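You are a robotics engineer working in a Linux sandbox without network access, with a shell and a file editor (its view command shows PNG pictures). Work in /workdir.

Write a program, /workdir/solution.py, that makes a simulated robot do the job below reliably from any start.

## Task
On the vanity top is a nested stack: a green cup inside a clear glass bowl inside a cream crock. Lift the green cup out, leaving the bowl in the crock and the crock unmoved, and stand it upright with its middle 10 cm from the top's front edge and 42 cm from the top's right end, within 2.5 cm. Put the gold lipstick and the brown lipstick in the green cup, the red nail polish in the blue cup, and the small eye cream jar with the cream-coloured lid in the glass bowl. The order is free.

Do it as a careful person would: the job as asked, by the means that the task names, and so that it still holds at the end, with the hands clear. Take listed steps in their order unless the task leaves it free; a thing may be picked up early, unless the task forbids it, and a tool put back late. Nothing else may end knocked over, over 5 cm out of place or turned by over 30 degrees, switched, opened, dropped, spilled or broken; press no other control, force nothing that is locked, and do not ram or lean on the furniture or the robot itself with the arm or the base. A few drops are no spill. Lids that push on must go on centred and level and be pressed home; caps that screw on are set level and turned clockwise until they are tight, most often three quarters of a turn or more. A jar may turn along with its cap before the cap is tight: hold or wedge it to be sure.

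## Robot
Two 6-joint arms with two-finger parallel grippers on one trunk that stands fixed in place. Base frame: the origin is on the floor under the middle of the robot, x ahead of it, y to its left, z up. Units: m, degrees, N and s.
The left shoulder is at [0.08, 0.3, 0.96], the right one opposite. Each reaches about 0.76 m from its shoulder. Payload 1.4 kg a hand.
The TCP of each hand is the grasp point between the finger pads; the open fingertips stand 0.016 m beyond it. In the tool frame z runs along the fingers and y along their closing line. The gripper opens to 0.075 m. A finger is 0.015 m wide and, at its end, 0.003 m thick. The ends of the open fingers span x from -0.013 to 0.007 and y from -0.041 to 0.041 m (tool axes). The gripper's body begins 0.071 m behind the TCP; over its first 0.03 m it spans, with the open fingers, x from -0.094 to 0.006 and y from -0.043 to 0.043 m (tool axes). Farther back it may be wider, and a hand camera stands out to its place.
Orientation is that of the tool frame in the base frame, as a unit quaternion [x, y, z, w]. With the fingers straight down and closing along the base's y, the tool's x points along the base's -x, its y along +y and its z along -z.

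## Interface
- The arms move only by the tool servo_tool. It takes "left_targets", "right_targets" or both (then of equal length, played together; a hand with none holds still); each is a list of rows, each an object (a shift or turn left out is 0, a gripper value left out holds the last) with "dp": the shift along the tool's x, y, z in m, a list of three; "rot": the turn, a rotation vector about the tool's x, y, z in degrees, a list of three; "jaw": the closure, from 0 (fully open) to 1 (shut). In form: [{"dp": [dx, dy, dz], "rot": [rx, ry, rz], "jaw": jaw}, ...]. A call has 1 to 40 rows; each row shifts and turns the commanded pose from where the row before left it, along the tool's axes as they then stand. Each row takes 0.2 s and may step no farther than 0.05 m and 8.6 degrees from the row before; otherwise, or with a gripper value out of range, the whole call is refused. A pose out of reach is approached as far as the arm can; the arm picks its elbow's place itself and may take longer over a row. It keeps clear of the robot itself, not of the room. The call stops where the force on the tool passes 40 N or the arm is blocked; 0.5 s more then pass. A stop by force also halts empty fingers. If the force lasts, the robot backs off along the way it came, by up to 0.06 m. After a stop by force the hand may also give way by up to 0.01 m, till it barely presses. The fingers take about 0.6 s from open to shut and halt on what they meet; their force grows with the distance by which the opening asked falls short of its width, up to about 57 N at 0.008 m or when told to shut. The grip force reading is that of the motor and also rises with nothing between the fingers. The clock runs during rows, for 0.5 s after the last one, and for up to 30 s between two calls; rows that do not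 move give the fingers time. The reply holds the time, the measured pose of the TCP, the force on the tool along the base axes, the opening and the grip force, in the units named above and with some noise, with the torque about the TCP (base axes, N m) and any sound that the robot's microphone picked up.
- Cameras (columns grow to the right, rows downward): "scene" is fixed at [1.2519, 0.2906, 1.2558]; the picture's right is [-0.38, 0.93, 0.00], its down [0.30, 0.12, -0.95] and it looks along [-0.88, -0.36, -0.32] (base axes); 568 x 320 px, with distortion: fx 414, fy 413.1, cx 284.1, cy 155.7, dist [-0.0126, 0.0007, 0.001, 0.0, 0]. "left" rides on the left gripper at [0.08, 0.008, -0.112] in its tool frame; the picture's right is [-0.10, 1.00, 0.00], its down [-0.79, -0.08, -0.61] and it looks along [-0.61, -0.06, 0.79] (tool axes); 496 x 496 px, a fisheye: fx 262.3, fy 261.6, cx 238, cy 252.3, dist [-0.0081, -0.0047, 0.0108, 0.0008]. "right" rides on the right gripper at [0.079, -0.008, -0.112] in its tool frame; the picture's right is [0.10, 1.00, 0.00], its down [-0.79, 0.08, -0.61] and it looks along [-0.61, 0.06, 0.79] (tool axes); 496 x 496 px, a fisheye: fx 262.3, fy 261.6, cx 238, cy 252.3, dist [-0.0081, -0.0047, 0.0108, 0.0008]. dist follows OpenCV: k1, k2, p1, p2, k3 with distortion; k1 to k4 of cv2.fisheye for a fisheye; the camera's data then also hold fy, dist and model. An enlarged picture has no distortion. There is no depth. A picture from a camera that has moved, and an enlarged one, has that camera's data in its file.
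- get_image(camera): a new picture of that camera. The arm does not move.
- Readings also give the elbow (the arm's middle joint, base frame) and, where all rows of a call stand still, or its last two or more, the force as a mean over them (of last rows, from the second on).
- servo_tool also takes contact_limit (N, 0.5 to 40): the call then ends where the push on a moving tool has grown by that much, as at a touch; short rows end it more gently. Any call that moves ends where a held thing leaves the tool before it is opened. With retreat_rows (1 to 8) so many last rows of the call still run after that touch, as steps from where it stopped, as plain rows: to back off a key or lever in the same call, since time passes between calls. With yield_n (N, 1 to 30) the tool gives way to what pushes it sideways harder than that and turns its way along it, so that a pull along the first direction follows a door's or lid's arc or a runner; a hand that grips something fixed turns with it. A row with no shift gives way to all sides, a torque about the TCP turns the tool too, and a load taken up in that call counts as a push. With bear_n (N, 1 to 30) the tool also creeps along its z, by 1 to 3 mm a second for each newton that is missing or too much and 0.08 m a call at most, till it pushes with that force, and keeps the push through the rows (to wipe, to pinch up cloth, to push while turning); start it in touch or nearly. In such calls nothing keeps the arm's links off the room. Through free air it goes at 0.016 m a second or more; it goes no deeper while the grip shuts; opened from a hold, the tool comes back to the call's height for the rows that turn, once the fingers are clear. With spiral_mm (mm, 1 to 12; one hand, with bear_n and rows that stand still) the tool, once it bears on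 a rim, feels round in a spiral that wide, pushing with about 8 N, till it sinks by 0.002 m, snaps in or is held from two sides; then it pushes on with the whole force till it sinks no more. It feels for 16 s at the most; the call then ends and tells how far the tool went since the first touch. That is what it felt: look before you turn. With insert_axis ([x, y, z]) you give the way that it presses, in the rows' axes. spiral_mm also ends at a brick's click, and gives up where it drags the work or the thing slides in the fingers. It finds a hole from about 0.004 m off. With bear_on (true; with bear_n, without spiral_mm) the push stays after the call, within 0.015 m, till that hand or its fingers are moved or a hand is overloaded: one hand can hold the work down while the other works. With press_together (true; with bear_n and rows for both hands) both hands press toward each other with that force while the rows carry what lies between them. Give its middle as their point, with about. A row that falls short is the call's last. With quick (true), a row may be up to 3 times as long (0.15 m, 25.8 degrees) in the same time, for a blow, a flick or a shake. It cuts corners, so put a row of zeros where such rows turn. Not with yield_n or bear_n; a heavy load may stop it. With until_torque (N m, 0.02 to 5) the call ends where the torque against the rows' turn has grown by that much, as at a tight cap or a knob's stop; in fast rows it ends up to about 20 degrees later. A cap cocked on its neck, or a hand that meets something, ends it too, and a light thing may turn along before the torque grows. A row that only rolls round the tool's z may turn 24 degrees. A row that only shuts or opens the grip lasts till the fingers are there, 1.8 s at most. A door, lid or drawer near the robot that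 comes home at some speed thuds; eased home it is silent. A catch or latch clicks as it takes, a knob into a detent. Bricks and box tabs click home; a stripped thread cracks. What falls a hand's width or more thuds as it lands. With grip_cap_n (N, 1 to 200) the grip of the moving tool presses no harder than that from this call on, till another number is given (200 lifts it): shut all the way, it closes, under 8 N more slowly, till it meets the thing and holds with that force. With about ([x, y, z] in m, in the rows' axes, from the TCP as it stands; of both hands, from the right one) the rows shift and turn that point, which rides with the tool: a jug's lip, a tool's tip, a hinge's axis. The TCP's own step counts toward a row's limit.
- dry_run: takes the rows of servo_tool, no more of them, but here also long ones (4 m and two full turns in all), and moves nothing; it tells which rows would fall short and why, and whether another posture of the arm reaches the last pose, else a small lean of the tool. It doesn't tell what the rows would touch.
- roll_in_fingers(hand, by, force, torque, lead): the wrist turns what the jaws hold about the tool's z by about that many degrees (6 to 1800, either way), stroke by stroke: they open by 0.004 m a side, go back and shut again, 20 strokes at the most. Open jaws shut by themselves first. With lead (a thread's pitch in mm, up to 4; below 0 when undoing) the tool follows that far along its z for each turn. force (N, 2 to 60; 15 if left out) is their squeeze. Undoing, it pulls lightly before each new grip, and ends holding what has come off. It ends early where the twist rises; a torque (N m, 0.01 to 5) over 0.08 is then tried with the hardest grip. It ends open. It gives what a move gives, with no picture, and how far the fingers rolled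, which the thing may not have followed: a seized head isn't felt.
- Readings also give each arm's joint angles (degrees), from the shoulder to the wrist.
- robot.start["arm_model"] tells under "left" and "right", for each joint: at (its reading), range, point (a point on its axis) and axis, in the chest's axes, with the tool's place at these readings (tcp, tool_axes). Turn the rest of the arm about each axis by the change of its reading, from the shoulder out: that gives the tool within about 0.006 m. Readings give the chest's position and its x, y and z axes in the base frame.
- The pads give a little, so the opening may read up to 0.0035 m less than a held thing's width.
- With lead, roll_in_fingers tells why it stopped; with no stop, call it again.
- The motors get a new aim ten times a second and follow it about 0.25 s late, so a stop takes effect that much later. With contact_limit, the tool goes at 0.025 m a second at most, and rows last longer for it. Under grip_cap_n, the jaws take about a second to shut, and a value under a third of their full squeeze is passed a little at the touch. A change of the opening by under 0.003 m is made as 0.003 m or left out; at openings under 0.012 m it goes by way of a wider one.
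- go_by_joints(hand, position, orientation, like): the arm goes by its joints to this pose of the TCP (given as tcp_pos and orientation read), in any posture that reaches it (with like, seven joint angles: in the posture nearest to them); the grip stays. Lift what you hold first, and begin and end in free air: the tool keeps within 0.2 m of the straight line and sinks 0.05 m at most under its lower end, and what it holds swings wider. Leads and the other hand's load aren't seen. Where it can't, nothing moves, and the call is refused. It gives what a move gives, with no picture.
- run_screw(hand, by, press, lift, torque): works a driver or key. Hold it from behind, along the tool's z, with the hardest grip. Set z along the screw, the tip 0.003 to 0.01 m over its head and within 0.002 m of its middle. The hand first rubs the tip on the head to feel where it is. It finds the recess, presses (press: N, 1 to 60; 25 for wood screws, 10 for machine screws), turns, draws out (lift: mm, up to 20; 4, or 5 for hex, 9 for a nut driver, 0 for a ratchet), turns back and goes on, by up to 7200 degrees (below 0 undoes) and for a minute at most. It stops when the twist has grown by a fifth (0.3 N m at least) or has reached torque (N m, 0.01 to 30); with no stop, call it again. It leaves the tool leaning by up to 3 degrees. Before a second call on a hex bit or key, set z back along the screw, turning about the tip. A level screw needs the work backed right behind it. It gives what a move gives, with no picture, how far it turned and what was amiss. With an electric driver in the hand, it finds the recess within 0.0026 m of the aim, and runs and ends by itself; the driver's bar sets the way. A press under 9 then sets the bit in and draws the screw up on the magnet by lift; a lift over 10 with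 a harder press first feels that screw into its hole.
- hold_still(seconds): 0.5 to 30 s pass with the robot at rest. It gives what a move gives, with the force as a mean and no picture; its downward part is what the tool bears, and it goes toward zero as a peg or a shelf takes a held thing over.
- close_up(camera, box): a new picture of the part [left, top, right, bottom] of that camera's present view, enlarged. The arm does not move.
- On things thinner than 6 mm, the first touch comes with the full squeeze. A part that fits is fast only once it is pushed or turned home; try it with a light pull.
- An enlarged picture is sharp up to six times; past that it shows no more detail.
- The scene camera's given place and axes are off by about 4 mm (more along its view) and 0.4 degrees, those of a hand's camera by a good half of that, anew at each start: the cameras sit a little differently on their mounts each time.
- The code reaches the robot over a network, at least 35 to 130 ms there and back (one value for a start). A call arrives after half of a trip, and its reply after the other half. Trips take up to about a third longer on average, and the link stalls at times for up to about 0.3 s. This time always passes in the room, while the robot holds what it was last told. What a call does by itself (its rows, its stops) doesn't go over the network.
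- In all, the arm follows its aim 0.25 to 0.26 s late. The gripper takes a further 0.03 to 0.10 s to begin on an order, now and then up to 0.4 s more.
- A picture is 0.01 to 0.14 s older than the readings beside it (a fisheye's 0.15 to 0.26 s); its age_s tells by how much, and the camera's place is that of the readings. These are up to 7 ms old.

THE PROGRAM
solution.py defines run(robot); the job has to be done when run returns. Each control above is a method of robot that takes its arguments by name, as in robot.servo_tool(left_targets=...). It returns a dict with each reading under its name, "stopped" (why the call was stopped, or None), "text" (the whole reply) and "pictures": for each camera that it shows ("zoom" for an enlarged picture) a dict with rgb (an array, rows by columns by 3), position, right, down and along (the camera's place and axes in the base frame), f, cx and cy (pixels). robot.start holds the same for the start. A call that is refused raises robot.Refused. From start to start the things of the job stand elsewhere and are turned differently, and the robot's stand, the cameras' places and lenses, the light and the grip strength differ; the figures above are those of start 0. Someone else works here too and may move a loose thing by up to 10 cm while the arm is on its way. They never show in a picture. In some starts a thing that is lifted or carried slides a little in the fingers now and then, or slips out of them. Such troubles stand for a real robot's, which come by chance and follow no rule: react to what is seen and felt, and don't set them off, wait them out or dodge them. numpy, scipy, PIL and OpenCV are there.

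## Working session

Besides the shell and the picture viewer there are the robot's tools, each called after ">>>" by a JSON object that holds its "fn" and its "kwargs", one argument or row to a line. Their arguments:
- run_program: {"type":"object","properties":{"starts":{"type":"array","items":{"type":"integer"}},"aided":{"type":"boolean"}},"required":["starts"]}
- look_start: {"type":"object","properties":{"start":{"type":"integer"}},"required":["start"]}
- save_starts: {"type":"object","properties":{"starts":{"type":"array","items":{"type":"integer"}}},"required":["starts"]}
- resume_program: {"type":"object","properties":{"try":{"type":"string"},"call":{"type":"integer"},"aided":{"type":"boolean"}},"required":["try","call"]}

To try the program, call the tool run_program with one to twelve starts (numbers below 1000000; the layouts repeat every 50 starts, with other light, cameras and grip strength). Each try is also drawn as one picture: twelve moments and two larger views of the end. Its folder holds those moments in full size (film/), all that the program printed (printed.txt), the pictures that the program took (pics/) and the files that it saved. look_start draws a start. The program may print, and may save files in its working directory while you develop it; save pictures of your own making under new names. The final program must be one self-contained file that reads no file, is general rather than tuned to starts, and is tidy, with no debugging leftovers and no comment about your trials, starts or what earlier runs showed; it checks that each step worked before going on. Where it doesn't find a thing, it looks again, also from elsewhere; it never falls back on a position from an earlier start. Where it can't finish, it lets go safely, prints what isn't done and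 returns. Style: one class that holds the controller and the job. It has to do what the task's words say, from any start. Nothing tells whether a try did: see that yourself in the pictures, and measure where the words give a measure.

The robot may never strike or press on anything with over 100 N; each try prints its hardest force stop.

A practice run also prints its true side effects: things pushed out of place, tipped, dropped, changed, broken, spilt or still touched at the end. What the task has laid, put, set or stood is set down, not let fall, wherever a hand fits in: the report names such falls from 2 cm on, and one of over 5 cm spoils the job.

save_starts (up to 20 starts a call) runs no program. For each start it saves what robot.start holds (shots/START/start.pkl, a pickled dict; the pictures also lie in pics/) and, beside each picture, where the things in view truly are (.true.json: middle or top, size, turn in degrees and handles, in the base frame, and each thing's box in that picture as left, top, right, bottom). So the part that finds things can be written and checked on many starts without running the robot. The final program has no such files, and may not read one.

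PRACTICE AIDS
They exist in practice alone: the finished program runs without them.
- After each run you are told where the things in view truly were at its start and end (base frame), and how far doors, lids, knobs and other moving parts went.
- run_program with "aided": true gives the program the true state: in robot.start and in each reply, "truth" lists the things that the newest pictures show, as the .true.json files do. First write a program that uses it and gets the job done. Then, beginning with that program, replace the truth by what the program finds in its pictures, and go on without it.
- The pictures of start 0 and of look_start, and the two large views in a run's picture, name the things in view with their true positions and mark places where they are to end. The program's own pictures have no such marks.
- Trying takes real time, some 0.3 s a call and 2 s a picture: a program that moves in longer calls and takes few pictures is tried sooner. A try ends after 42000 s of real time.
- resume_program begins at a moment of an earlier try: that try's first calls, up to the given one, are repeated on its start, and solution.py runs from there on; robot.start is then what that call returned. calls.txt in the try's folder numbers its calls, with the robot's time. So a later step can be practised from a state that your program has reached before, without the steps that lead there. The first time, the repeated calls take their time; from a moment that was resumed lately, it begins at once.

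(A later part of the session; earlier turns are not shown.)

```bash
cd /workdir/dev; sed -n 1,380p job.py
```

```text
GOAL = np.array([0.10, 0.42, 0.0])
# heights of the grip on the thing, the point of the pads that meets its axis, and the opening before
GRIPS = {
    "green cup": Record(heights=(0.068, 0.077), pad=(-0.002, 0.0, 0.005), opening=WIDE),
    "gold lipstick": Record(heights=(0.052, 0.061), pad=(0.0, 0.0, 0.006), opening=0.048),
    "brown lipstick": Record(heights=(0.052, 0.061), pad=(0.0, 0.0, 0.006), opening=0.048),
    "nail polish": Record(heights=(0.058,), pad=(0.0, 0.0, 0.006), opening=0.046),
    "jar": Record(heights=(0.030,), pad=(0.0, 0.0, 0.005), opening=0.064),
}
GRIP_FORCE = 25
RELEASE = 0.008
PLAY = 0.005
CONVINCING = 0.55
CHORES = {"nail polish": "blue cup", "green cup": None, "gold lipstick": "green cup",
          "brown lipstick": "green cup", "jar": "crock"}
PLACES = {None: "at its place", "blue cup": "in the blue cup", "green cup": "in the green cup", "crock": "in the glass bowl"}
STRIKING = ["blue cup", "nail polish", "gold lipstick", "brown lipstick"]
NAMES = ["crock", "green cup", *STRIKING, "jar"]


def spot_of(place):
    return place.body.pos + place.body.rot @ place.offset


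class VanityJob:
    def __init__(self, robot):
        self.robot = robot
        self.arms = [make_arm(robot.start, name) for name in ("left", "right")]
        self.scene = make_view(robot.start["pictures"]["scene"]).camera
        self.scene.name = "scene"
        self.belief = make_belief((self.scene, [0.005] * 3 + [0.007] * 3),
                                  *((arm, [PLAY] * 6 + [0.045] * 6 + [0.004] * 3) for arm in self.arms))
        self.things, self.top, self.whites, self.busy = {}, None, {}, self.arms[0]
        self.tries = dict.fromkeys(CHORES, 0)
        self.read(robot.start)
        for arm in self.arms:
            arm.sent = arm.seen_at = arm.angles

    # Moving the arms

    def read(self, reply):
        for arm in self.arms:
            angles = np.radians(reply[arm.name + "_joint angles"])[JOINTS]
            read = frame(reply[arm.name + "_tcp_pos"], Rotation.from_quat(reply[arm.name + "_orientation"]).as_matrix())
            tool, jacobian, _ = chain(arm, angles, true=False)
            weighted = jacobian.T * [25, 25, 25, 0.25, 0.25, 0.25]
            arm.angles = angles + np.linalg.solve(weighted @ jacobian + np.eye(6), weighted @ difference(read, tool))
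            arm.opening = reply[arm.name + "_width"]

    def anchor(self, arm, angles):
        """Go to a posture by an absolute command, from which later rows are reckoned."""
        pose = chain(arm, angles, true=False)[0]
        self.read(self.robot.go_by_joints(hand=arm.name, position=pose[:3, 3].tolist(),
                                          orientation=Rotation.from_matrix(pose[:3, :3]).as_quat().tolist(),
                                          like=np.insert(np.degrees(angles), 2, 0.0).tolist()))
        arm.sent, arm.anchored = angles, True

    def send(self, arm, commands, jaw=None, **options):
        """Play joint commands as rows of the tool servo."""
        commands = np.vstack([arm.sent, commands])
        poses = chain(arm, commands, true=False)[0]
        strides = np.linalg.norm(difference(poses[1:], poses[:-1]).reshape(-1, 2, 3), axis=2) / [0.035, 0.11]
        commands = np.vstack([np.linspace(start, end, 2 + int(stride.max()))[1:]
                              for start, end, stride in zip(commands, commands[1:], strides)])
        poses = chain(arm, np.vstack([arm.sent, commands]), true=False)[0]
        steps = np.linalg.inv(poses[:-1]) @ poses[1:]
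        rows = [{"dp": step[:3, 3].tolist(), "rot": np.degrees(rotvec_of(step[:3, :3])).tolist()} for step in steps]
        if jaw is not None:
            rows[0]["jaw"] = jaw
        for k in range(0, len(rows), 40):
            reply = self.robot.servo_tool(**{arm.name + "_targets": rows[k:k + 40]}, **options)
            self.read(reply)
            arm.sent = commands[:k + 40][-1]
            if reply["stopped"]:
                arm.sent, arm.anchored = arm.angles, False
                raise RuntimeError(f"the {arm.name} arm stopped: {reply['stopped']}")
        if arm.held and arm.opening < arm.grasp.width - 0.006:
            raise RuntimeError(f"the {arm.held.name} has left the fingers")

    def drive(self, arm, path, pace=0.025):
        """Follow joint waypoints, leading each joint by what its friction and the load hold back."""
        commands, here = [], arm.angles
        lead = arm.sent - arm.angles - arm.load * sag(arm, here)
        for goal in path:
            move, grip = goal - here, friction(arm, goal)
            way = np.sign(move) * (np.abs(move) > 0.001)
            stuck = np.clip(way * lead, grip, 1.6 * grip) if np.abs(move).max() < 0.015 else grip
            lead = np.where(way == 0, np.clip(lead, -0.7 * grip, 0.7 * grip), way * stuck)
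            tools = chain(arm, np.linspace(here, goal, 9))[0]
            stride = np.linalg.norm(difference(tools[1:], tools[:-1]).reshape(-1, 2, 3), axis=2).max(axis=0)
            count = max(8 * stride[0] / pace, 8 * stride[1] / 0.09, np.abs(move).max() / (4 * pace))
            steps = np.linspace(here, goal, 2 + int(count))[1:]
            commands += list(steps + lead + arm.load * sag(arm, steps))
            here = goal
        self.send(arm, np.clip(commands + commands[-1:] * 2, arm.low - 0.02, arm.high + 0.04))
        if way[ELBOW]:
            self.learn_lag(arm, lead, way != 0)

    @staticmethod
    def learn_lag(arm, lead, moved):
        """Put what the joints lag beyond `lead` down to the load, and to the servo's aim falling short of ours."""
        causes, doubt = np.c_[sag(arm, arm.angles), stretch(arm)], np.diag([arm.load_doubt, 0.001 ** 2])
        lag = arm.sent - arm.angles - lead - arm.load * causes[:, 0]
        spread = causes[moved] @ doubt @ causes[moved].T + 0.005 ** 2 * np.eye(moved.sum())
        gain = doubt @ causes[moved].T @ np.linalg.inv(spread)
        more, short = gain @ lag[moved]
        arm.load, arm.sent = np.clip(arm.load + more, 0.0, 6.0), arm.sent - short * causes[:, 1]
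        arm.load_doubt *= 1 - gain[0] @ causes[moved, 0]

    def slide(self, arm, poses, pace=0.008):
        """Move the tool through poses that lie close together."""
        self.drive(arm, [reach(arm, pose) for pose in poses], pace)

    def settle(self, arm, pose, tolerance=0.0012, nudges=6):
        """Nudge the tool onto a pose; the last millimetres with the wrist, whose steps are finest."""
        goal = reach(arm, pose)
        for nudge in range(nudges):
            tool, jacobian, _ = chain(arm, arm.angles)
            error = difference(chain(arm, goal)[0], tool)
            off = np.abs(error[:3] @ tool[:3, :3])
            if nudge > 1 and off.max() > 0.012:
                raise RuntimeError(f"something is in the way of the {arm.name} hand")
            if off[:2].max() > 0.007 or off[2] > 0.002 + tolerance or np.linalg.norm(error[3:]) > 0.05:
                self.drive(arm, [goal], 0.008)
            elif off[0] > 1.5 * tolerance or off[1] > tolerance:
                wrist = np.linalg.lstsq(jacobian[:3, 3:5], error[:3], rcond=None)[0]
                self.drive(arm, [arm.angles + np.r_[0, 0, 0, wrist, 0]])
            else:
                return

    def jaws(self, arm, opening):
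        self.send(arm, [arm.sent] * (7 if opening == 0 else 3), jaw=1 - opening / WIDE, grip_cap_n=GRIP_FORCE)

    def room(self, opening, without=None, load=None, landing=0.0, grazing=0.0):
        """What a hand has to keep clear of; its load may come closer to the top by `landing`, its tips by `grazing`."""
        for thing in self.things.values():
            if thing.within:
                set_pose(thing, pose_of(self.things[thing.within]) @ thing.seat)
        things = [thing for thing in self.things.values() if not without or without.name not in (thing.name, thing.within)]
        return Record(opening=opening, things=things, top=self.top, floor=TOP_Z, landing=landing, grazing=grazing,
                      load=np.zeros((0, 3)) if load is None else load)

    def room_for(self, arm):
        return self.room(arm.opening, arm.held, carried(arm.grasp.seat, skin(arm.held)) if arm.held else None)

    def travel(self, arm, goal):
        if np.abs(goal - arm.angles).max() > 0.03:
            path = route(arm, goal, self.room_for(arm))
            if path is None:
                raise RuntimeError(f"no free way for the {arm.name} arm")
            self.drive(arm, path)

    def park(self, but=None):
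        for arm in self.arms:
            if arm is not but:
                self.travel(arm, parked(arm))

    def raise_hands(self):
        for arm in self.arms:
            self.slide(arm, strokes(tool_of(arm)[None], 0.1 * UP, [4.0])[0, 1:], pace=0.025)
            self.anchor(arm, parked(arm))

    # Seeing

    def loose_things(self):
        """The things that rest in the open, rather than in a hand or in the vessel that they are meant for."""
        held = [arm.held.name for arm in self.arms if arm.held]
        return [thing for thing in self.things.values() if not thing.within and thing.name not in held]

    def landmarks(self, but=None):
        return [thing for thing in self.loose_things() if not thing.lost and thing.name != but]

    def missing(self):
        return [name for name in NAMES if name not in self.things or self.things[name].lost]

    def middle(self):
        return np.mean([thing.pos for thing in self.loose_things()] or WORK_AREA, axis=0) * [1, 1, 0] + TOP_Z * UP

    def scene_view(self):
        """A picture from the fixed camera, enlarged about the things once any is known."""
        if self.things:
            whole = make_view(self.robot.start["pictures"]["scene"], self.scene)
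            margin = 0.16 if self.missing() else 0.06
            around = box((-margin, margin), (-margin, margin), (0.0, 0.1))
            spots = project(whole, np.vstack([thing.pos + around for thing in self.things.values()]))
            corners = np.clip([spots.min(axis=0), spots.max(axis=0)], 0, whole.clear.shape[::-1]).astype(int)
            picture = self.robot.close_up(camera="scene", box=corners.ravel().tolist())["pictures"]["zoom"]
        else:
            picture = self.robot.get_image(camera="scene")["pictures"]["scene"]
        view = make_view(picture, self.scene)
        balance(view, white_of(view, self.middle()))
        self.register(view)
        return view

    def hand_view(self, arm):
        """A picture from the hand, without the hand itself; its camera is where the arm's model expects it."""
        view = make_view(self.robot.get_image(camera=arm.name)["pictures"][arm.name])
        tool = tool_of(arm)
        set_pose(view.camera, tool @ arm.lens)
        balance(view, self.whites.setdefault(arm.name, white_of(view, self.middle())))
        if not arm.calibrated and arm.opening > WIDE - 0.002:
            self.calibrate_lens(arm, view)
            set_pose(view.camera, tool @ arm.lens)
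        mask_solids(view, [carried(tool, solid) for solid in hand_solids(arm.opening)], 3)
        self.expect(arm, view, PLAY)
        return view

    def expect(self, arm, view, play):
        """Enter a hand's camera in the belief, tied to its arm's errors, of which the play changes with posture."""
        kept = 0.85 * np.exp(-np.linalg.norm(arm.angles - arm.seen_at))
        fading = np.r_[[kept] * 6, [1.0] * 9]
        arm.errors, arm.seen_at = fading * arm.errors, arm.angles
        admit(self.belief, arm, [play * np.sqrt(1 - kept ** 2)] * 6 + [5e-4] * 6 + [1e-4] * 3, arm, np.diag(fading))
        tool, jacobian, _ = chain(arm, arm.angles)
        camera = set_pose(view.camera, tool @ arm.lens)
        jacobian = np.c_[jacobian, jacobian, np.eye(6, 3)]
        jacobian[:3] += np.cross(jacobian[3:].T, camera.pos - tool[:3, 3]).T
        admit(self.belief, camera, [3e-4] * 3 + [1e-3] * 3, arm, jacobian)

    @staticmethod
    def calibrate_lens(arm, view):
        """Find the camera's true place on the hand from where it sees the open fingertips."""
        fingers = Record(name="fingers", pos=np.zeros(3), opening=arm.opening, trace=trace_fingers)
        camera = set_pose(view.camera, arm.lens)
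        fit([view], [fingers], make_belief((camera, [0.0025] * 3 + [0.002] * 3)), [12, 8, 5, 3, 3])
        edges = edge_evidence(view, fingers, [], 2)
        if (edges.strength.max(axis=1) > 0.3).mean() > 0.7:
            arm.lens, arm.calibrated = pose_of(camera), True

    def register(self, view, astray=0.0, needed=None):
        """Update the belief from the things that a picture bears out, if they outweigh those that it doesn't."""
        landmarks = self.landmarks()
        for thing in landmarks:
            loosen(self.belief, thing, on_top(0.003 if thing is needed else 0.0005))
        before = [(body, dict(vars(body))) for body in (self.belief, *self.belief.bodies.values())]
        things = landmarks
        for _ in range(2):
            fit([view], things, self.belief, [24] * (astray > 0) + [16, 10, 6, 4, 3], landmarks,
                aim_roughly(view, things, astray) if astray else None)
            seen, borne = np.reshape([agreement(view, thing, self.landmarks(thing.name)) for thing in landmarks], (-1, 2)).T
            view.found = {t.name: (a, b) for t, a, b in zip(landmarks, seen, borne)}
            fitting = [thing for thing, stray in zip(landmarks, (seen > 0.2) & (borne < 0.4)) if not stray]
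            convincing = seen @ (borne > 0.5) >= 0.5 * seen.sum()
            if convincing and len(fitting) >= len(things):
                return True
            for body, state in before:
                vars(body).update(state)
            things = fitting
        return False

    def glance(self, arm, needed=None):
        """A picture from the hand at close quarters, or None if it doesn't fit what is known."""
        view = self.hand_view(arm)
        if arm.held:
            self.check_hold(arm, view)
        return view if self.register(view, 0.0, needed) or needed and self.register(view, 0.05, needed) else None

    def doubt(self, view):
        """Give up the things that a picture contradicts or shows better elsewhere; nested things go together."""
        found = [(thing, *agreement(view, thing, self.landmarks(thing.name))) for thing in self.landmarks()]
        for thing, seen, borne in found:
            thing.lost = seen > 0.4 and borne < 0.3
            if self.top and not thing.lost and seen > 0.2 and borne < 0.75:
                rival = self.search_top([view], thing.name)
                thing.lost = rival.score > max(borne + 0.05, 0.7) and np.linalg.norm(rival.thing.pos - thing.pos) > 0.015
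        pair = [thing for thing, _, _ in found if thing.name in ("green cup", "crock")]
        if len(pair) == 2 and np.linalg.norm((pair[0].pos - pair[1].pos)[:2]) < 0.025:
            pair[0].lost = pair[1].lost = pair[0].lost or pair[1].lost

    def look(self, arm, needed=None):
        """Make sure that the things in sight are about where they are expected; false alarms make it more lenient."""
        if needed:
            needed.lost = False
        expected = self.landmarks()
        view = self.glance(arm, needed)
        if view:
            self.doubt(view)
        if needed:
            seen, borne = agreement(view, needed, self.landmarks(needed.name)) if view else (0.0, 0.0)
            needed.lost |= seen < 0.15 or borne < max(0.62 - 0.1 * needed.alarms, 0.4)
        for thing in expected:
            if thing.lost and (thing is needed or not thing.alarms):
                thing.alarms += 1
                raise RuntimeError(f"the {thing.name} is not where it was")

    def check_hold(self, arm, view):
        """Find how the held thing lies in the fingers, then leave it out of the picture."""
        tool, grasp, others = tool_of(arm), arm.grasp, self.landmarks()
        pad = carried(tool, grasp.pad[None])[0]
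        start = tool @ grasp.seat
        slide, pivot = choices(np.arange(-0.02, 0.0101, 0.002), np.arange(-36, 37, 3))
        slid = frame(pad) @ frame(rot=tool[:3, :3]) @ spun(1, pivot) @ frame(rot=tool[:3, :3].T) @ frame(-pad) @ start @ frame(slide[:, None] * UP)
        best = None
        for pose in (start, slid[likeness(view, arm.held, slid[:, :3, 3], slid[:, :3, 2]).argmax()]):
            thing = set_pose(changed(arm.held), pose)
            modes = np.kron(np.eye(2), tool[:3, :3])
            modes[:3, 3:] = np.cross(tool[:3, :3].T, thing.pos - pad).T
            spread = modes @ np.diag([0.002, 0.0007, 0.002, 0.015, 0.05, 0.015]) ** 2 @ modes.T
            fit([view], [thing], make_belief((thing, spread)), [12, 8, 5, 3, 3], others + [thing])
            seen, borne = agreement(view, thing, others)
            if seen > 0.25 and borne > (best[0] + 0.1 if best else 0.8):
                best = borne, pose_of(thing)
        view.hold = best and best[0]
        if best:
            grasp.seat = np.linalg.inv(tool) @ best[1]
        set_pose(arm.held, tool @ grasp.seat)
        mask_solids(view, [carried(pose_of(arm.held), skin(arm.held))], 4)

    def overview(self, arm, focus, earlier):
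        """Look down on `focus` from a place that differs from those of the earlier views."""
        targets = [thing.pos + 0.03 * UP for thing in self.loose_things()] or list(WORK_AREA)
        if not self.top:
            targets += list(self.middle() + box([-0.22, -0.1], [-0.15, 0.0, 0.2], [0.0]))
        self.park(but=arm)
        self.travel(arm, viewpoint(arm, self.room(WIDE), focus, np.array(targets), earlier))
        if not arm.calibrated or arm.opening < WIDE - 0.002:
            self.jaws(arm, WIDE)
        known = arm.name in self.whites
        view = self.hand_view(arm)
        if not (known and self.register(view)):
            self.expect(arm, view, 0.03 if known else PLAY)
            if not self.register(view, 0.17) and len(self.landmarks()) > 2:
                return None
        return view

    def search_top(self, views, name, lying=False):
        """Search the free part of the top for a thing."""
        model, others = make_thing(name, UP), self.landmarks(name)
        if self.top:
            spots = carried(pose_of(self.top), box(np.arange(0.02, CLUTTER.inward, 0.004), np.arange(0.02, 0.62, 0.004), [0.0]))
        else:
            spots = box(*(np.arange(low, high + 1e-6, 0.004) for low, high in WORK_AREA.T))
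        for other in others:
            spots = spots[distance(spots + 0.02 * UP, other, solid=True) > 0.6 * model.radius]
        return search(views, model, resting(model, spots, lying), others)

    def enter(self, thing, spread):
        known = self.things.setdefault(thing.name, thing)
        stayed = np.linalg.norm(middle_of(known) - middle_of(thing)) < 0.015
        vars(known).update(vars(thing), alarms=known.alarms * stayed)
        admit(self.belief, known, spread)

    def search_vessel(self, views, name):
        """Tell whether a thing shows in the vessel that it is meant for, and note how it leans there."""
        thing, vessel = self.things.get(name), self.things.get(CHORES.get(name))
        for view in views if thing and vessel and not vessel.lost else []:
            patch = peek(view, name, vessel)
            if patch is not None:
                foot = thing.seat[:3, 3] if thing.within else VESSELS[vessel.name].floor * UP
                thing.within, thing.seat, thing.lost = vessel.name, frame(foot, pointing(unit(patch - foot))), False
                return True
        return False

    def seek(self, views, name):
        """Seek a thing in its vessel, else standing on the top, else lying there or, the green cup, back in the bowl."""
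        if not self.search_vessel(views, name):
            found = other = self.search_top(views, name)
            if self.top and name in PATCHES and found.score < 0.8:
                other = self.search_top(views, name, lying=True)
            elif name == "green cup" and "crock" not in self.missing() and len(views) > 1:
                other = search(views, make_thing(name, UP), nested(self.things["crock"]), self.landmarks())
            if other.score > found.score + 0.05:
                found = other
            if found.score > CONVINCING:
                self.enter(found.thing, np.add(found.spread, on_top(0.01)))

    def account(self, views):
        """Doubt the things that the newest view contradicts, and seek those that are missing."""
        self.doubt(views[-1])
        sought = self.missing()
        if "green cup" in sought and "crock" in sought:
            stack = self.search_top(views, "stack")
            if stack.score > CONVINCING:
                self.enter(make_thing("crock", stack.thing.pos), on_top(0.02))
                cup = make_thing("green cup", stack.thing.pos + BOWL_FLOOR * UP)
                if not self.tries[cup.name] or support(views, cup, self.landmarks())[1] > 0.75:
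                    self.enter(cup, on_top(0.02))
        for name in NAMES if self.top else STRIKING:
            if name in self.missing():
                self.seek(views, name)
```

```bash
cd /workdir/dev; sed -n 381,725p job.py
```

```text
        if self.missing() != sought:
            fit(views, self.landmarks(), self.belief, [5, 3, 3])

    def find_top(self, views):
        top = find_corner(views, self.landmarks())
        if top:
            fit(views, [top], make_belief((top, [0.01, 0.01, 1e-4, 1e-4, 1e-4, 0.05])), [10, 6, 4, 3], self.landmarks())
            self.top = top
            admit(self.belief, top, [0.01, 0.01, 1e-4, 1e-4, 1e-4, 0.03])
            fit(views, [top], self.belief, [4, 3], self.landmarks())

    def first_survey(self):
        self.account([self.scene_view()])
        views = [self.scene_view()]
        self.account(views)
        for k in range(6):
            view = self.overview(self.arms[1 - k % 2], self.middle(), views)
            views += [view] if view else []
            if not self.top:
                self.find_top(views[1:])
            self.account(views)
            if k and self.top and not self.missing():
                return

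    def survey(self, arm, focus):
        """Look the top over, from ever new places for as long as a thing is missing and not given up."""
        views = []
        for k in range(7):
            if k == 1:
                self.park()
                views.append(self.scene_view())
            else:
                view = self.overview(self.arms[k % 2] if k > 3 else arm, focus, views)
                views += [view] if view else []
            if views:
                self.account(views)
            wanted = [thing for thing in self.things.values() if thing.lost and thing.sought < 7]
            if views and not wanted:
                return
            for thing in wanted:
                thing.sought += 1
                focus = thing.pos

    # Planning

    def place_for(self, thing):
        """Where a thing belongs: on the floor of its vessel, or at the goal on the top."""
        vessel = self.things.get(CHORES[thing.name])
        if vessel:
            return Record(vessel=vessel, body=vessel, offset=VESSELS[vessel.name].floor * UP)
        return Record(vessel=None, body=self.top, offset=GOAL)

    def places_aside(self, thing):
        """A few roomy places on the top, near the robot and away from the goal."""
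        offsets = box(np.arange(0.07, 0.25, 0.01), np.arange(0.07, 0.5, 0.01), [0.0])
        spots = carried(pose_of(self.top), offsets)
        gap = np.linalg.norm(offsets - GOAL, axis=1) - 0.07 * (thing.name != "green cup")
        for other in self.loose_things():
            if other is not thing or not lies(thing):
                gap = np.minimum(gap, distance(spots + 0.01 * UP, other, solid=True))
        far = np.min([np.linalg.norm(spots - arm.points[1], axis=1) for arm in self.arms], axis=0)
        merit = np.minimum(gap - thing.radius, 0.06) - 0.4 * far
        for _ in range(4):
            offset = offsets[merit.argmax()]
            merit[np.linalg.norm(offsets - offset, axis=1) < 0.04] = -np.inf
            yield Record(vessel=None, body=self.top, offset=offset)

    def plan_release(self, arm, thing, hold, place):
        """The cheapest way down to a place with this hold (the tool's pose in the thing's frame)."""
        vessel, spot = place.vessel, spot_of(place)
        ahead = unit(np.cross(hold[:3, 1], UP))
        hold = frame(rot=[ahead, np.cross(UP, ahead), UP]) @ hold
        outward = spot - arm.points[0]
        radii, bearings = choices((0.008, 0.014), np.radians(np.arange(0, 360, 45)))
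        offsets = np.r_[np.zeros((1, 3)), np.c_[radii * np.cos(bearings), radii * np.sin(bearings), 0 * radii]]
        tilts = [-36, -28, -21, -14, -7, 0, 7, 14] if vessel else [-12, -9, -6, -3, 0, 3] * (not thing.inverted)
        if thing.name in PATCHES and (not vessel or vessel.radius > thing.height):
            tilts.append(-90)
        swing, tilt, lean, drop, k = choices(
            (-30, -15, 0, 15, 30), tilts, (0, 12),
            (-0.003, 0.004, 0.01, 0.015, 0.022, 0.034) if vessel else (-0.003,), range(len(offsets) if vessel else 1))
        flat = tilt == -90
        swing = np.where(flat, 3 * swing, swing)
        lift = drop + np.where(flat, thing.radius, profile(thing)[1][0] * np.abs(np.sin(np.radians(tilt))))
        heading = spun(2, np.degrees(np.arctan2(outward[1], outward[0])) + swing)
        feet = offsets[k] - np.outer(flat, [thing.height / 2, 0.0, 0.0])
        resting = frame(spot + lift[:, None] * UP) @ heading @ frame(feet) @ spun(1, -tilt)
        rise = vessel.height - VESSELS[vessel.name].floor + 0.018 - drop if vessel else 0.03 - drop
        base = np.where(flat, 25 - np.abs(swing) / 9, (tilt / (9 if vessel else 2)) ** 2 + (swing / 40) ** 2)
        base += (lean / 12) ** 2 + ((drop + 0.003) / 0.01) ** 2 + (drop / 0.018) ** 4
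        if vessel:
            inside = [other for other in self.things.values() if other.within == vessel.name and other.name != thing.name]
            if list(CHORES.values()).count(vessel.name) > len(inside) + 1:
                base += 10 * (tilt * offsets[k, 0] > -0.05)
            elif not inside:
                base += 6 * (k > 0)
            base[distance(carried(resting, skin(thing)[::3]), vessel).min(axis=1) < 0] = np.inf
            swept = carried(resting, np.outer(np.linspace(0.005, thing.height, 15), UP))
            for other in inside:
                base += ((thing.radius + 0.003 - distance(swept, other).min(axis=1)).clip(0) / 0.0035) ** 2
        paths = strokes(resting, rise[:, None] * UP, lean) @ hold
        width = 2 * np.interp(hold[2, 3], *profile(thing))
        room = self.room(min(width + RELEASE, WIDE), thing, carried(np.linalg.inv(hold), skin(thing)), 0.025, 0.008)
        cost = rate(arm, paths, room, base)
        best = cost.argmin()
        return Record(cost=cost[best], path=frame(-spot) @ paths[best], foot=resting[best, :3, 3] - spot, touches=drop[best] < 0, note=(swing[best], tilt[best], lean[best], drop[best], k[best]))

    def grasps(self, arm, thing, anywhere):
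        """For each way to hold a thing, the cheapest way in and the way up; a lying thing swivels as the fingers shut."""
        grip, lying = GRIPS[thing.name], lies(thing)
        pad = np.array([0.0, 0.0, max(FINGER[-1, 0] - 0.4 * thing.radius, 0.005)] if lying else grip.pad)
        rims = [other.pos[2] + other.height for other in self.landmarks(thing.name)
                if np.linalg.norm((other.pos - thing.pos)[:2]) < other.radius]
        rise = max(rims, default=thing.pos[2] + 0.01) - thing.pos[2] + 0.016
        outward = unit((thing.pos - arm.points[0]) * [1, 1, 0])
        spin, lean, swivel = choices(np.arange(0, 360, 5), (0, 10), (-25, 0, 25) if lying else (0,))
        heights = thing.height * np.array([0.8, 0.5, 0.2]) if anywhere else grip.heights
        for pitch, height in zip(*choices(np.arange(50, 141, 10) if lying else np.arange(10, 83, 4), heights)):
            hold = frame(height * UP) @ spun(1, 180.0 - pitch) @ frame(-pad)
            poses = pose_of(thing) @ spun(2, spin) @ hold @ spun(2, swivel)
            inward, upward = strokes(poses, -0.05 * poses[:, :3, 2], 0 * lean), strokes(poses, rise * UP, lean)
            facing, roll = np.cross(poses[:, :3, 1], UP) @ outward, poses[:, 2, 1]
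            base = (pitch / 55) ** 2 + (lean / 10) ** 2 + (roll / 0.2) ** 2 + (swivel / 8) ** 2 + abs(height - heights[0]) / 0.009
            base += 8 * thing.inverted
            base = np.where(poses[:, 2, 2] < -0.5, base, np.inf) if lying else np.where(facing > 0.5, base + 4 * (1 - facing), np.inf)
            cost = rate(arm, inward, self.room(grip.opening, thing, grazing=0.004), base)
            load = carried(np.linalg.inv(hold), skin(thing))
            cost = rate(arm, upward, self.room(2 * thing.radius, thing, load, 0.025, 0.004), cost)
            best = cost.argmin()
            yield Record(cost=cost[best], arm=arm, thing=thing, hold=hold, pad=pad, swivel=swivel[best], inward=frame(-thing.pos) @ inward[best],
                         upward=frame(-thing.pos) @ upward[best], note=(pitch, height, np.degrees(np.arcsin(roll[best])).round(), swivel[best], lean[best]))

    def plan_grasp(self, thing, place):
        """The grasp that best suits both the picking up and the setting down; a lying thing may go either end first."""
        ways_up = [thing] + [other_end_down(thing)] * lies(thing)
        anywhere = lies(thing) and (not place.vessel or place.vessel.radius > thing.height)
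        options = [option for arm in self.arms for way_up in ways_up for option in self.grasps(arm, way_up, anywhere)]
        chosen, least = None, 60.0 if lies(thing) else np.inf
        for option in sorted(options, key=lambda option: option.cost):
            if option.cost + 1 < least:
                option.release = self.plan_release(option.arm, option.thing, option.hold, place)
                if option.cost + option.release.cost < least:
                    chosen, least = option, option.cost + option.release.cost
        return chosen and changed(chosen, place=place)

    def choose(self, thing):
        """The plan to carry a thing to its place; failing that, to set aside what hinders the green cup, or the thing."""
        place = self.place_for(thing)
        ends = np.array([thing.pos, spot_of(place)]) + 0.02 * UP
        gaps = {other.name: distance(ends, other).min() for other in self.landmarks() if other.name in PATCHES}
        movable = [self.things[name] for name in sorted(gaps, key=gaps.get) if gaps[name] < 0.09 and not place.vessel]
        asides = [(load, aside) for load in movable + [thing] for aside in itertools.islice(self.places_aside(load), 2)]
        for load, target in [(thing, place)] + asides:
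            plan = self.plan_grasp(load, target)
            if plan:
                return plan
        raise RuntimeError(f"no way to carry the {thing.name}")

    # Handling

    def pick(self, plan):
        arm, thing, planned = plan.arm, self.things[plan.thing.name], plan.thing.rot[:, 2]
        opening = GRIPS[thing.name].opening
        if plan.thing is not thing:
            self.enter(plan.thing, on_top(0.007))

        def along(path):
            return frame(thing.pos, turn(np.cross(planned, thing.rot[:, 2]))) @ path

        self.park(but=arm)
        self.jaws(arm, opening)
        self.travel(arm, reach(arm, along(plan.inward[-1])))
        self.look(arm, thing)
        self.slide(arm, along(plan.inward[[3, 2]]))
        self.look(arm, thing)
        self.settle(arm, along(plan.inward[2]))
        self.slide(arm, along(plan.inward[[1, 0]]), 0.005)
        self.settle(arm, along(plan.inward[0]), nudges=3)
        self.jaws(arm, 0.0)
        if not 2 * np.interp(plan.hold[2, 3], *profile(thing)) - 0.006 < arm.opening < 2 * thing.radius + 0.003:
            self.jaws(arm, opening)
            thing.lost = True
            raise RuntimeError(f"the fingers missed the {thing.name}")
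        seat = spun(2, plan.swivel) @ np.linalg.inv(tool_of(arm)) @ pose_of(thing)
        seat[1, 3] = -seat[1, 2] * plan.hold[2, 3]
        arm.grasp = Record(seat=seat, width=arm.opening, pad=plan.pad)
        arm.held, arm.load, arm.load_doubt = thing, 0.0, (thing.radius * thing.height / 0.0016) ** 2
        upward = along(plan.upward)
        self.slide(arm, upward[1:3])
        self.slide(arm, upward[3:])
        self.settle(arm, upward[-1], 0.004)
        self.look(arm)

    def way_down(self, arm, place):
        plan = self.plan_release(arm, arm.held, np.linalg.inv(arm.grasp.seat), place)
        if not np.isfinite(plan.cost):
            raise RuntimeError(f"no way to set the {arm.held.name} down")
        return plan

    def put(self, arm, place):
        thing, vessel = arm.held, place.vessel

        def down(stages):
            slid = (plan.path[0] @ arm.grasp.seat)[:3, 3] - plan.foot
            return frame(spot_of(place) - slid) @ plan.path[stages]

        plan = self.way_down(arm, place)
        self.travel(arm, reach(arm, down(4)))
        self.look(arm, vessel)
        plan = self.way_down(arm, place)
        self.settle(arm, down(4), 0.003)
        self.slide(arm, down([3, 2]))
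        self.look(arm, vessel)
        self.settle(arm, down(2), 0.002)
        self.slide(arm, down([1]), 0.005)
        self.settle(arm, down(1), 0.002, nudges=3)
        arm.load_doubt = 0.0
        self.slide(arm, down([0]), 0.004)
        if plan.touches or (tool_of(arm) - down(0))[2, 3] > 0.003:
            arm.load *= not plan.touches
            self.slide(arm, down([0]), 0.002)
        if (tool_of(arm) - down(0))[2, 3] > 0.02:
            raise RuntimeError(f"something is in the way of the {thing.name}")
        self.let_go(arm, place)
        self.back_off(arm)

    def let_go(self, arm, place):
        """Open the fingers; should they jam against a vessel's wall, ease them off it and open them higher up."""
        thing = set_pose(arm.held, tool_of(arm) @ arm.grasp.seat)
        thing.pos[2], thing.lost = spot_of(place)[2], True
        arm.held, arm.load = None, 0.0
        if place.vessel:
            thing.within, thing.seat = place.vessel.name, np.linalg.inv(pose_of(place.vessel)) @ pose_of(thing)
            loosen(self.belief, place.vessel, on_top(0.003))
        else:
            self.enter(at_rest(thing), on_top(0.007))
        opening = min(arm.opening + RELEASE, WIDE)
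        for _ in range(3):
            self.jaws(arm, opening)
            if arm.opening > opening - 0.002:
                return
            self.jaws(arm, arm.opening - 0.003)
            self.slide(arm, [frame(0.006 * UP) @ tool_of(arm)])

    def back_off(self, arm):
        """Note a thing that has left the fingers, and draw the hand back the freest way."""
        if arm.held and arm.opening < arm.grasp.width - 0.006:
            set_pose(arm.held, tool_of(arm) @ arm.grasp.seat)
            arm.held.pos[2], arm.held.lost = TOP_Z, True
            arm.held, arm.load, arm.load_doubt = None, 0.0, 0.0
        tool = tool_of(arm)
        back, rise, lean = choices((0.0, 0.02, 0.04, 0.06), (0.0, 0.02, 0.04, 0.06), (0, 8))
        paths = strokes(np.tile(tool, (len(back), 1, 1)), rise[:, None] * UP - back[:, None] * tool[:3, 2], lean)[:, 1:]
        angles, reached = solve(arm, paths.reshape(-1, 4, 4))
        gaps = np.minimum(*clearances(arm, angles, self.room_for(arm))).reshape(len(paths), -1)
        merit = 3 * gaps.min(axis=1).clip(max=0.005) + gaps.clip(max=0.03).mean(axis=1) - 1e-4 * lean
        merit -= ~reached.reshape(gaps.shape).all(axis=1)
        self.drive(arm, angles.reshape(len(paths), -1, 6)[merit.argmax()], 0.008)
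        if not arm.anchored:
            self.anchor(arm, arm.angles)

    def attempt(self, step, *arguments):
        """Take a step, and tell whether it went through."""
        try:
            step(*arguments)
            return True
        except (RuntimeError, self.robot.Refused) as mishap:
            print(f"Mishap: {mishap}.")
            return False

    def recover(self, arm):
        """Draw back after a mishap and, if the hand is still laden, see what has changed."""
        self.back_off(arm)
        if arm.held:
            self.account([view for view in (self.scene_view(), self.glance(arm)) if view])

    def carry(self, thing):
        """Carry out a plan for a thing; put it back if it hangs by its end, and aside if setting it down keeps failing."""
        plan = self.choose(thing)
        arm = self.busy = plan.arm
        thing = self.things[plan.thing.name]
        places = [plan.place] * 3
        origin = Record(vessel=None, body=self.top, offset=(thing.pos - self.top.pos) @ self.top.rot * [1, 1, 0])
        standing = thing.pos[2] < TOP_Z + 0.005
        if not self.attempt(self.pick, plan):
            self.attempt(self.recover, arm)
        elif standing and (arm.grasp.pad - arm.grasp.seat[:3, 3]) @ arm.grasp.seat[:3, 2] > thing.height - 0.002:
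            places.insert(0, origin)
        for place in itertools.chain(places, self.places_aside(thing)):
            if not arm.held:
                return
            if not self.attempt(self.put, arm, place):
                self.attempt(self.recover, arm)

    def let_down(self, arm):
        """As a last resort, lower the held thing where it is and let go of it."""
        tool = tool_of(arm)
        height = carried(tool @ arm.grasp.seat, skin(arm.held))[:, 2].min() - TOP_Z
        self.attempt(self.slide, arm, strokes(tool[None], -height * UP, [0.0])[0, 1:])
        self.let_go(arm, Record(vessel=None, body=arm.held, offset=np.zeros(3)))
        self.back_off(arm)

    # The job

    def done(self, name):
        thing = self.things.get(name)
        if not thing or thing.lost:
            return False
        if CHORES[name]:
            return thing.within == CHORES[name]
        return thing.rot[2, 2] > 0.95 and np.linalg.norm(thing.pos - spot_of(self.place_for(thing))) < 0.015

    def ready(self, name):
        """Whether a thing and its vessel are at hand, and the green cup is out of the way where that matters."""
        if {name, CHORES[name]} & set(self.missing()):
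            return False
        return CHORES[name] not in ("green cup", "crock") or self.done("green cup")

    def next_chore(self):
        """The first thing that can be seen to; after two tries the others take their turn."""
        waiting = [name for name, tries in self.tries.items() if not self.done(name) and self.ready(name) and tries < 8]
        return self.things[min(waiting, key=lambda name: self.tries[name] // 2)] if waiting and self.top else None

    def last_look(self):
        self.park()
        self.account([self.scene_view()])

    def work(self):
        self.raise_hands()
        self.first_survey()
        while thing := self.next_chore():
            self.tries[thing.name] += 1
            self.attempt(self.carry, thing)
            if self.busy.held:
                return self.let_down(self.busy)
            self.attempt(self.survey, self.busy, thing.pos)
            if not self.next_chore():
                self.last_look()

    def run(self):
        self.attempt(self.work)
        self.attempt(self.park)
        for name, vessel in CHORES.items():
            if not self.done(name):
                print(f"Not done: the {name} is not {PLACES[vessel]}.")
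```

```bash
cd /workdir/dev; cat dbg.py x0.py x1.py; cat fz.py; cat q4.py; cat sm.py
```

```text
# ---- debug harness ----
import pickle, time, traceback
np.set_printoptions(precision=4, suppress=True, linewidth=200)
_LOG = open('log.txt', 'w'); _DATA = []; _T0 = time.time()
def say(*a): print(*a, file=_LOG, flush=True)
TN={'tumbler':'green cup','rinse cup':'blue cup','nail polish bottle':'nail polish','eye cream jar':'jar','salt crock':'crock'}
def true_things(truth):
    out={};top=[np.array(t['top']) for t in truth if t['name']=='right vanity top'][0]
    for t in truth:
        n=TN.get(t['name'])
        if t['name']=='lipstick': n='gold lipstick' if t['centre'][0]>top[0]-0.13 else 'brown lipstick'
        if n: out[n]=make_thing(n,t['centre'][:2]+[t['foot_top_z'][0]])
    u=np.array([-1,-1,0])/2**.5; v=np.array([1,-1,0])/2**.5
    return out,Record(name='top',pos=top+0.28*u-0.21*v,rot=np.array([v,-u,UP]).T,trace=trace_top,parts=[])
class Spy:
    def __init__(s,r): s.r=r; s.start=r.start; s.Refused=r.Refused; s.n=0; s.last=r.start; s.truth=None
    def __getattr__(s,k):
        def f(**kw):
            res=getattr(s.r,k)(**kw); s.n+=1
            if 'left_width' in res: s.last=res
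            if res.get('pictures'): s.truth=res.get('truth')
            if res.get('stopped') or 'sound' in res.get('text','') or 'heard' in res.get('text',''): say('   !!',s.n,res.get('stopped'),[l for l in res['text'].split('\n') if not l.startswith(('left','right','chest','truth'))])
            _DATA.append((k,kw,res)); return res
        return f
def mm(v): return (np.asarray(v)*1000).round(1).tolist()
def overlay(view,things,extra=()):
    im=(255*(np.clip(view.rgb,0,255)/255)**0.8).astype(np.uint8)
    cs,_=cv2.findContours(view.clear,cv2.RETR_LIST,cv2.CHAIN_APPROX_SIMPLE); cv2.drawContours(im,cs,-1,(255,0,255),1)
    for t in things:
        e=edge_evidence(view,t,[o for o in things if o.parts],2)
        if e is None: continue
        ok=(e.strength*(abs(e.where)<1.5)).sum(1)>0.2
        for p,o in zip(project(view,e.points),ok): cv2.circle(im,tuple(np.round(p*16).astype(int)),14,(0,255,0) if o else (255,0,0),-1,cv2.LINE_AA,4)
    for p in extra: cv2.circle(im,tuple(np.round(p*16).astype(int)),12,(255,255,0),-1,cv2.LINE_AA,4)
    return im
import copy
def strip(o):
    if isinstance(o,Record) and hasattr(o,'trace'): o.trace=o.trace if isinstance(o.trace,str) else o.trace.__name__
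def snapshot(j):
    S={k:v for k,v in vars(j).items() if k not in('robot','known')}
    keep=[a.lens_view for a in j.arms]
    for a in j.arms: a.lens_view=None
    S=copy.deepcopy(S)
    for a,l in zip(j.arms,keep): a.lens_view=l
    for b in list(S['belief'].bodies.values())+list(S['things'].values())+[S['top']]: strip(b)
    return S
def restore(j,S):
    keep=[a.lens_view for a in j.arms]; vars(j).update(copy.deepcopy(S))
    for a,l in zip(j.arms,keep): a.lens_view=l
    for b in list(j.belief.bodies.values())+list(j.things.values())+[j.top]:
        if isinstance(getattr(b,'trace',None),str): b.trace=globals()[b.trace]
_SN=[]
class Dbg(VanityJob):
    k=0
    def drive(s,arm,path,pace=0.025):
        a0=arm.angles.copy(); super().drive(arm,path,pace)
        t=tool_of(arm); e=difference(t,chain(arm,path[-1])[0])
        say('  drive',s.robot.n,arm.name[0],'err(tool)',mm(e[:3]@t[:3,:3]),'dq',np.degrees(path[-1]-a0).round(1).tolist(),'eq',np.degrees(arm.angles-path[-1]).round(2).tolist(),'load',round(float(arm.load),2),'F',s.robot.last[arm.name+'_wrist_force'])
    def jaws(s,arm,o):
        super().jaws(arm,o); say('  jaws',s.robot.n,round(o,4),'->',arm.opening,s.robot.last[arm.name+'_grasp_force'])
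    def settle(s,arm,pose,tolerance=0.0012,nudges=6):
        n=s.robot.n; super().settle(arm,pose,tolerance,nudges); t=tool_of(arm); e=difference(t,pose)
        say(' settle',s.robot.n-n,mm(e[:3]@t[:3,:3]),np.degrees(e[3:]).round(1))
    def hand_view(s,arm):
        _SN.append((s.k+1,arm.name,s.robot.n,snapshot(s))); l=arm.lens; v=super().hand_view(arm); v.arm=arm; v.before=tool_of(arm)
        if l is not arm.lens: say(' lens',arm.name,mm((arm.lens-l)[:3,3]))
        return v
    def doubt(s,v):
        b=s.missing(); super().doubt(v)
        if b!=s.missing(): say('DOUBT',[n for n in s.missing() if n not in b])
    def scene_view(s):
        _SN.append((s.k+1,'scene',s.robot.n,snapshot(s))); return super().scene_view()
    def register(s,v,roughly=0.0,needed=None):
        ok=super().register(v,roughly,needed); s.k+=1; arm=getattr(v,'arm',None); ex=()
        F=' '.join(f'{n[:5]}:{a:.1f}/{b:.2f}' for n,(a,b) in v.found.items() if a>0.1)
        say('look',s.k,'call',s.robot.n,arm.name if arm else 'scene','ROUGH' if roughly else '','ok' if ok else 'FAIL',F,(needed.name,mm(needed.pos[:2])) if needed else '',*(('jump',mm(difference(tool_of(arm),v.before)[:3])) if arm else ()))
        if arm and arm.held:
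            h=arm.grasp.seat; pad=np.linalg.inv(h)@np.r_[arm.grasp.pad,1]
            say('   hold',getattr(v,'hold',None),'pad',mm([np.hypot(*pad[:2]),pad[2]]),'pitch',np.degrees(np.arctan2(-h[0,2],-h[2,2])).round(1),'y',mm(h[1,3]),'centre',mm((tool_of(arm)@h)[:3,3]+(tool_of(arm)@h)[:3,2]*{'nail polish':.018,'jar':.018,'green cup':.048}.get(arm.held.name,.033)),'w',arm.opening)
            ex=np.vstack([project(v,outline(arm.held,p,v.camera.pos,0.004)[0]) for p in arm.held.parts])
        if s.robot.truth:
            new=[(x['name'][:9],x['centre'],x['tilt']) for x in s.robot.truth if (x['name'] in TN or x['name'] in('lipstick','glass blending bowl')) and (x['name'],x['centre']) not in s.known]
            if new: say('   truth',new)
            s.known+=[(x['name'],x.get('centre')) for x in s.robot.truth]
        cv2.imwrite(f'v{s.k:02d}.jpg',overlay(v,s.landmarks()+([s.top] if s.top else []),ex)[...,::-1]); return ok
    def account(s,views,*a):
        t=time.time(); b=s.missing(); s.entered=[]; super().account(views,*a)
        new=[(n,mm(x.pos),round(float(np.degrees(np.arccos(min(1,x.rot[2,2]))))),x.within,np.round(support(views,x,s.landmarks(n)),2).tolist()) for n,x in s.things.items() if n in s.entered]
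        for i,v in enumerate(views[-1:]):
            if new: cv2.imwrite(f'a{s.k:02d}.jpg',overlay(v,[t for t in s.things.values() if not t.lost])[...,::-1])
        if new or s.missing(): say('account',len(views),new,'missing',s.missing(),round(time.time()-t,1),'s')
    def plan_grasp(s,thing,*a):
        t=time.time(); p=super().plan_grasp(thing,*a)
        if not p: say('PLAN none',thing.name); return p
        say('PLAN',thing.name,p.arm.name,round(p.cost,1),np.array(p.note),round(p.release.cost,1),np.hstack(p.release.note),round(time.time()-t,1),'s'); return p
    def state(s): say('MAP',{n[:5]:mm(t.pos[:2]) for n,t in s.things.items()},'goal',s.top and mm((s.top.pos+s.top.rot@GOAL)[:2]))
    def enter(s,t,sp):
        s.entered=getattr(s,'entered',[])+[t.name]; super().enter(t,sp)
    def attempt(s,step,*a):
        def f(*a):
            try: step(*a)
            except (RuntimeError,s.robot.Refused) as e: say('MISHAP',step.__name__,'call',s.robot.n,e); raise
        return super().attempt(f,*a)
    def carry(s,t):
        s.state(); super().carry(t)
    def search_vessel(s,views,name):
        r=super().search_vessel(views,name)
        if r: say('  within',name,mm(s.things[name].seat[:3,3]),mm(s.things[name].seat[:3,2]*0.07))
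        return r
    def way_down(s,arm,place):
        p=s.plan_release(arm,arm.held,np.linalg.inv(arm.grasp.seat),place); say(' way',round(p.cost,1),np.hstack(p.note))
        if not np.isfinite(p.cost): raise RuntimeError('no way down')
        return p
def run(robot):
    j=Dbg(Spy(robot)); j.known=[(x['name'],x.get('centre')) for x in robot.start.get('truth',[])]
    try:
        j.run(); j.state(); say('DONE',{n:bool(j.done(n)) for n in CHORES})
    except Exception: say(traceback.format_exc())
    pickle.dump((robot.start,_DATA,_SN),open('log.pkl','wb'))
# usage: fz.py "start:event,event" ...
import sys,json,glob,subprocess
order=[];ev=[]
for a in sys.argv[1:]:
    s,e=a.split(':'); T=json.load(open(glob.glob(f'/workdir/shots/{int(s)%50}/pics/*scene.true.json')[0]))['things']
    b=[x for x in T if x['name']=='rinse cup'][0]['centre']; order.append(round(b[0]*1000)*1000+round(-b[1]*1000)); ev.append([x for x in e.split(',') if x])
assert len(set(order))==len(order)
open('x4.py','w').write(f'ORDER={order}\n'+open('x3.py').read().replace('EVENTS_LIST',repr(ev)))
subprocess.run(['./build.sh','x4.py']); print(order)
from util import *
from lib import *
import re
def replay(run,k):
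    st,D,SN=log(run); S=[s for s in SN if s[0]==k][0]
    class R:
        start=st; Refused=KeyError
        def get_image(s,**kw): return D[S[2]][2]
        close_up=get_image
    j=VanityJob(R()); restore(j,S[3]); return j,j.arms[S[1]=='right']
if __name__=='__main__':
  for run,k in (('023_start101',11),('022_start60',11),('022_start73',11)):
    for play,astray in ((0,0),(0,0.05),(0.01,0),(0.01,0.05),(0.02,0),(0.02,0.05),(0.02,0.1)):
        j,arm=replay(run,k); v=j.hand_view(arm); b=tool_of(arm); n=j.things['green cup']
        if play: j.expect(arm,v,play)
        ok=j.register(v,astray,n); d=difference(tool_of(arm),b)
        print(run,play,astray,ok,' '.join(f'{n[:5]}:{a:.1f}/{b:.2f}' for n,(a,b) in v.found.items() if a>0.1),mm(d[:3]),np.degrees(d[3:]).round(1),mm(n.pos[:2]))
# summary of runs
from util import *
from g1 import truth_at
import re
for d in sorted(glob.glob(f'/workdir/runs/{sys.argv[1]}*')):
    st,D,SN=pickle.load(open(d+'/log.pkl','rb')); L=open(d+'/log.txt').read()
    print('==',os.path.basename(d),len(D),'calls')
    if st.get('truth'):
        T0=truth_at(st,D,0); T=truth_at(st,D,len(D)); goal=np.array(T0['right vanity top']['top'][:2])+[0.0212,0.1768]
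        tr=[];last=None
        for i,(k,kw,r) in enumerate(D):
            for t in r.get('truth') or []:
                if t['name']=='tumbler' and t['foot_top_z'][0]<0.868:
                    e=tuple(np.round((np.array(t['centre'][:2])-goal)*1000).astype(int).tolist())
                    if e!=last: tr.append(f"{i+1}:{e[0]},{e[1]}"+(f"/{t['tilt']}" if t['tilt'] else '')); last=e
        print(' cup-goal',' '.join(tr))
        print(' ',{k[:9]+k[-2:]:(np.round(1000*(np.array(T[k]['centre'])-T0[k]['centre'])[:2]).astype(int).tolist()) for k in ('salt crock','rinse cup')},'tilts',{k[:4]+k[-1]:(T[k]['tilt'],T[k]['foot_top_z'][0]) for k in T if k in('eye cream jar','nail polish bottle') or k.startswith('lipstick#')})
        m=re.findall(r"MAP .*'green': \[(.*?)\].* goal \[(.*?)\]",L)
        print('  believed cup-goal',[np.round(np.array(eval(a))-eval(b)).tolist() for a,b in m[2:]],'goal err',np.round(np.array(eval(m[-1][1]))-goal*1000))
    for l in L.split('\n'):
        if re.search('EVENT|MISHAP|DOUBT|FAIL|!!|Trace|Error|PLAN none|False',l) or (l.startswith('account') and "missing []" not in l and "['jar']" not in l): print('   ',l[:170])
    print('  plans',' | '.join(re.sub(r'\s+',' ',l[5:]).replace('. ',' ').rsplit(']',1)[0] for l in L.split('\n') if l.startswith('PLAN')) if len(sys.argv)>2 else '')
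```

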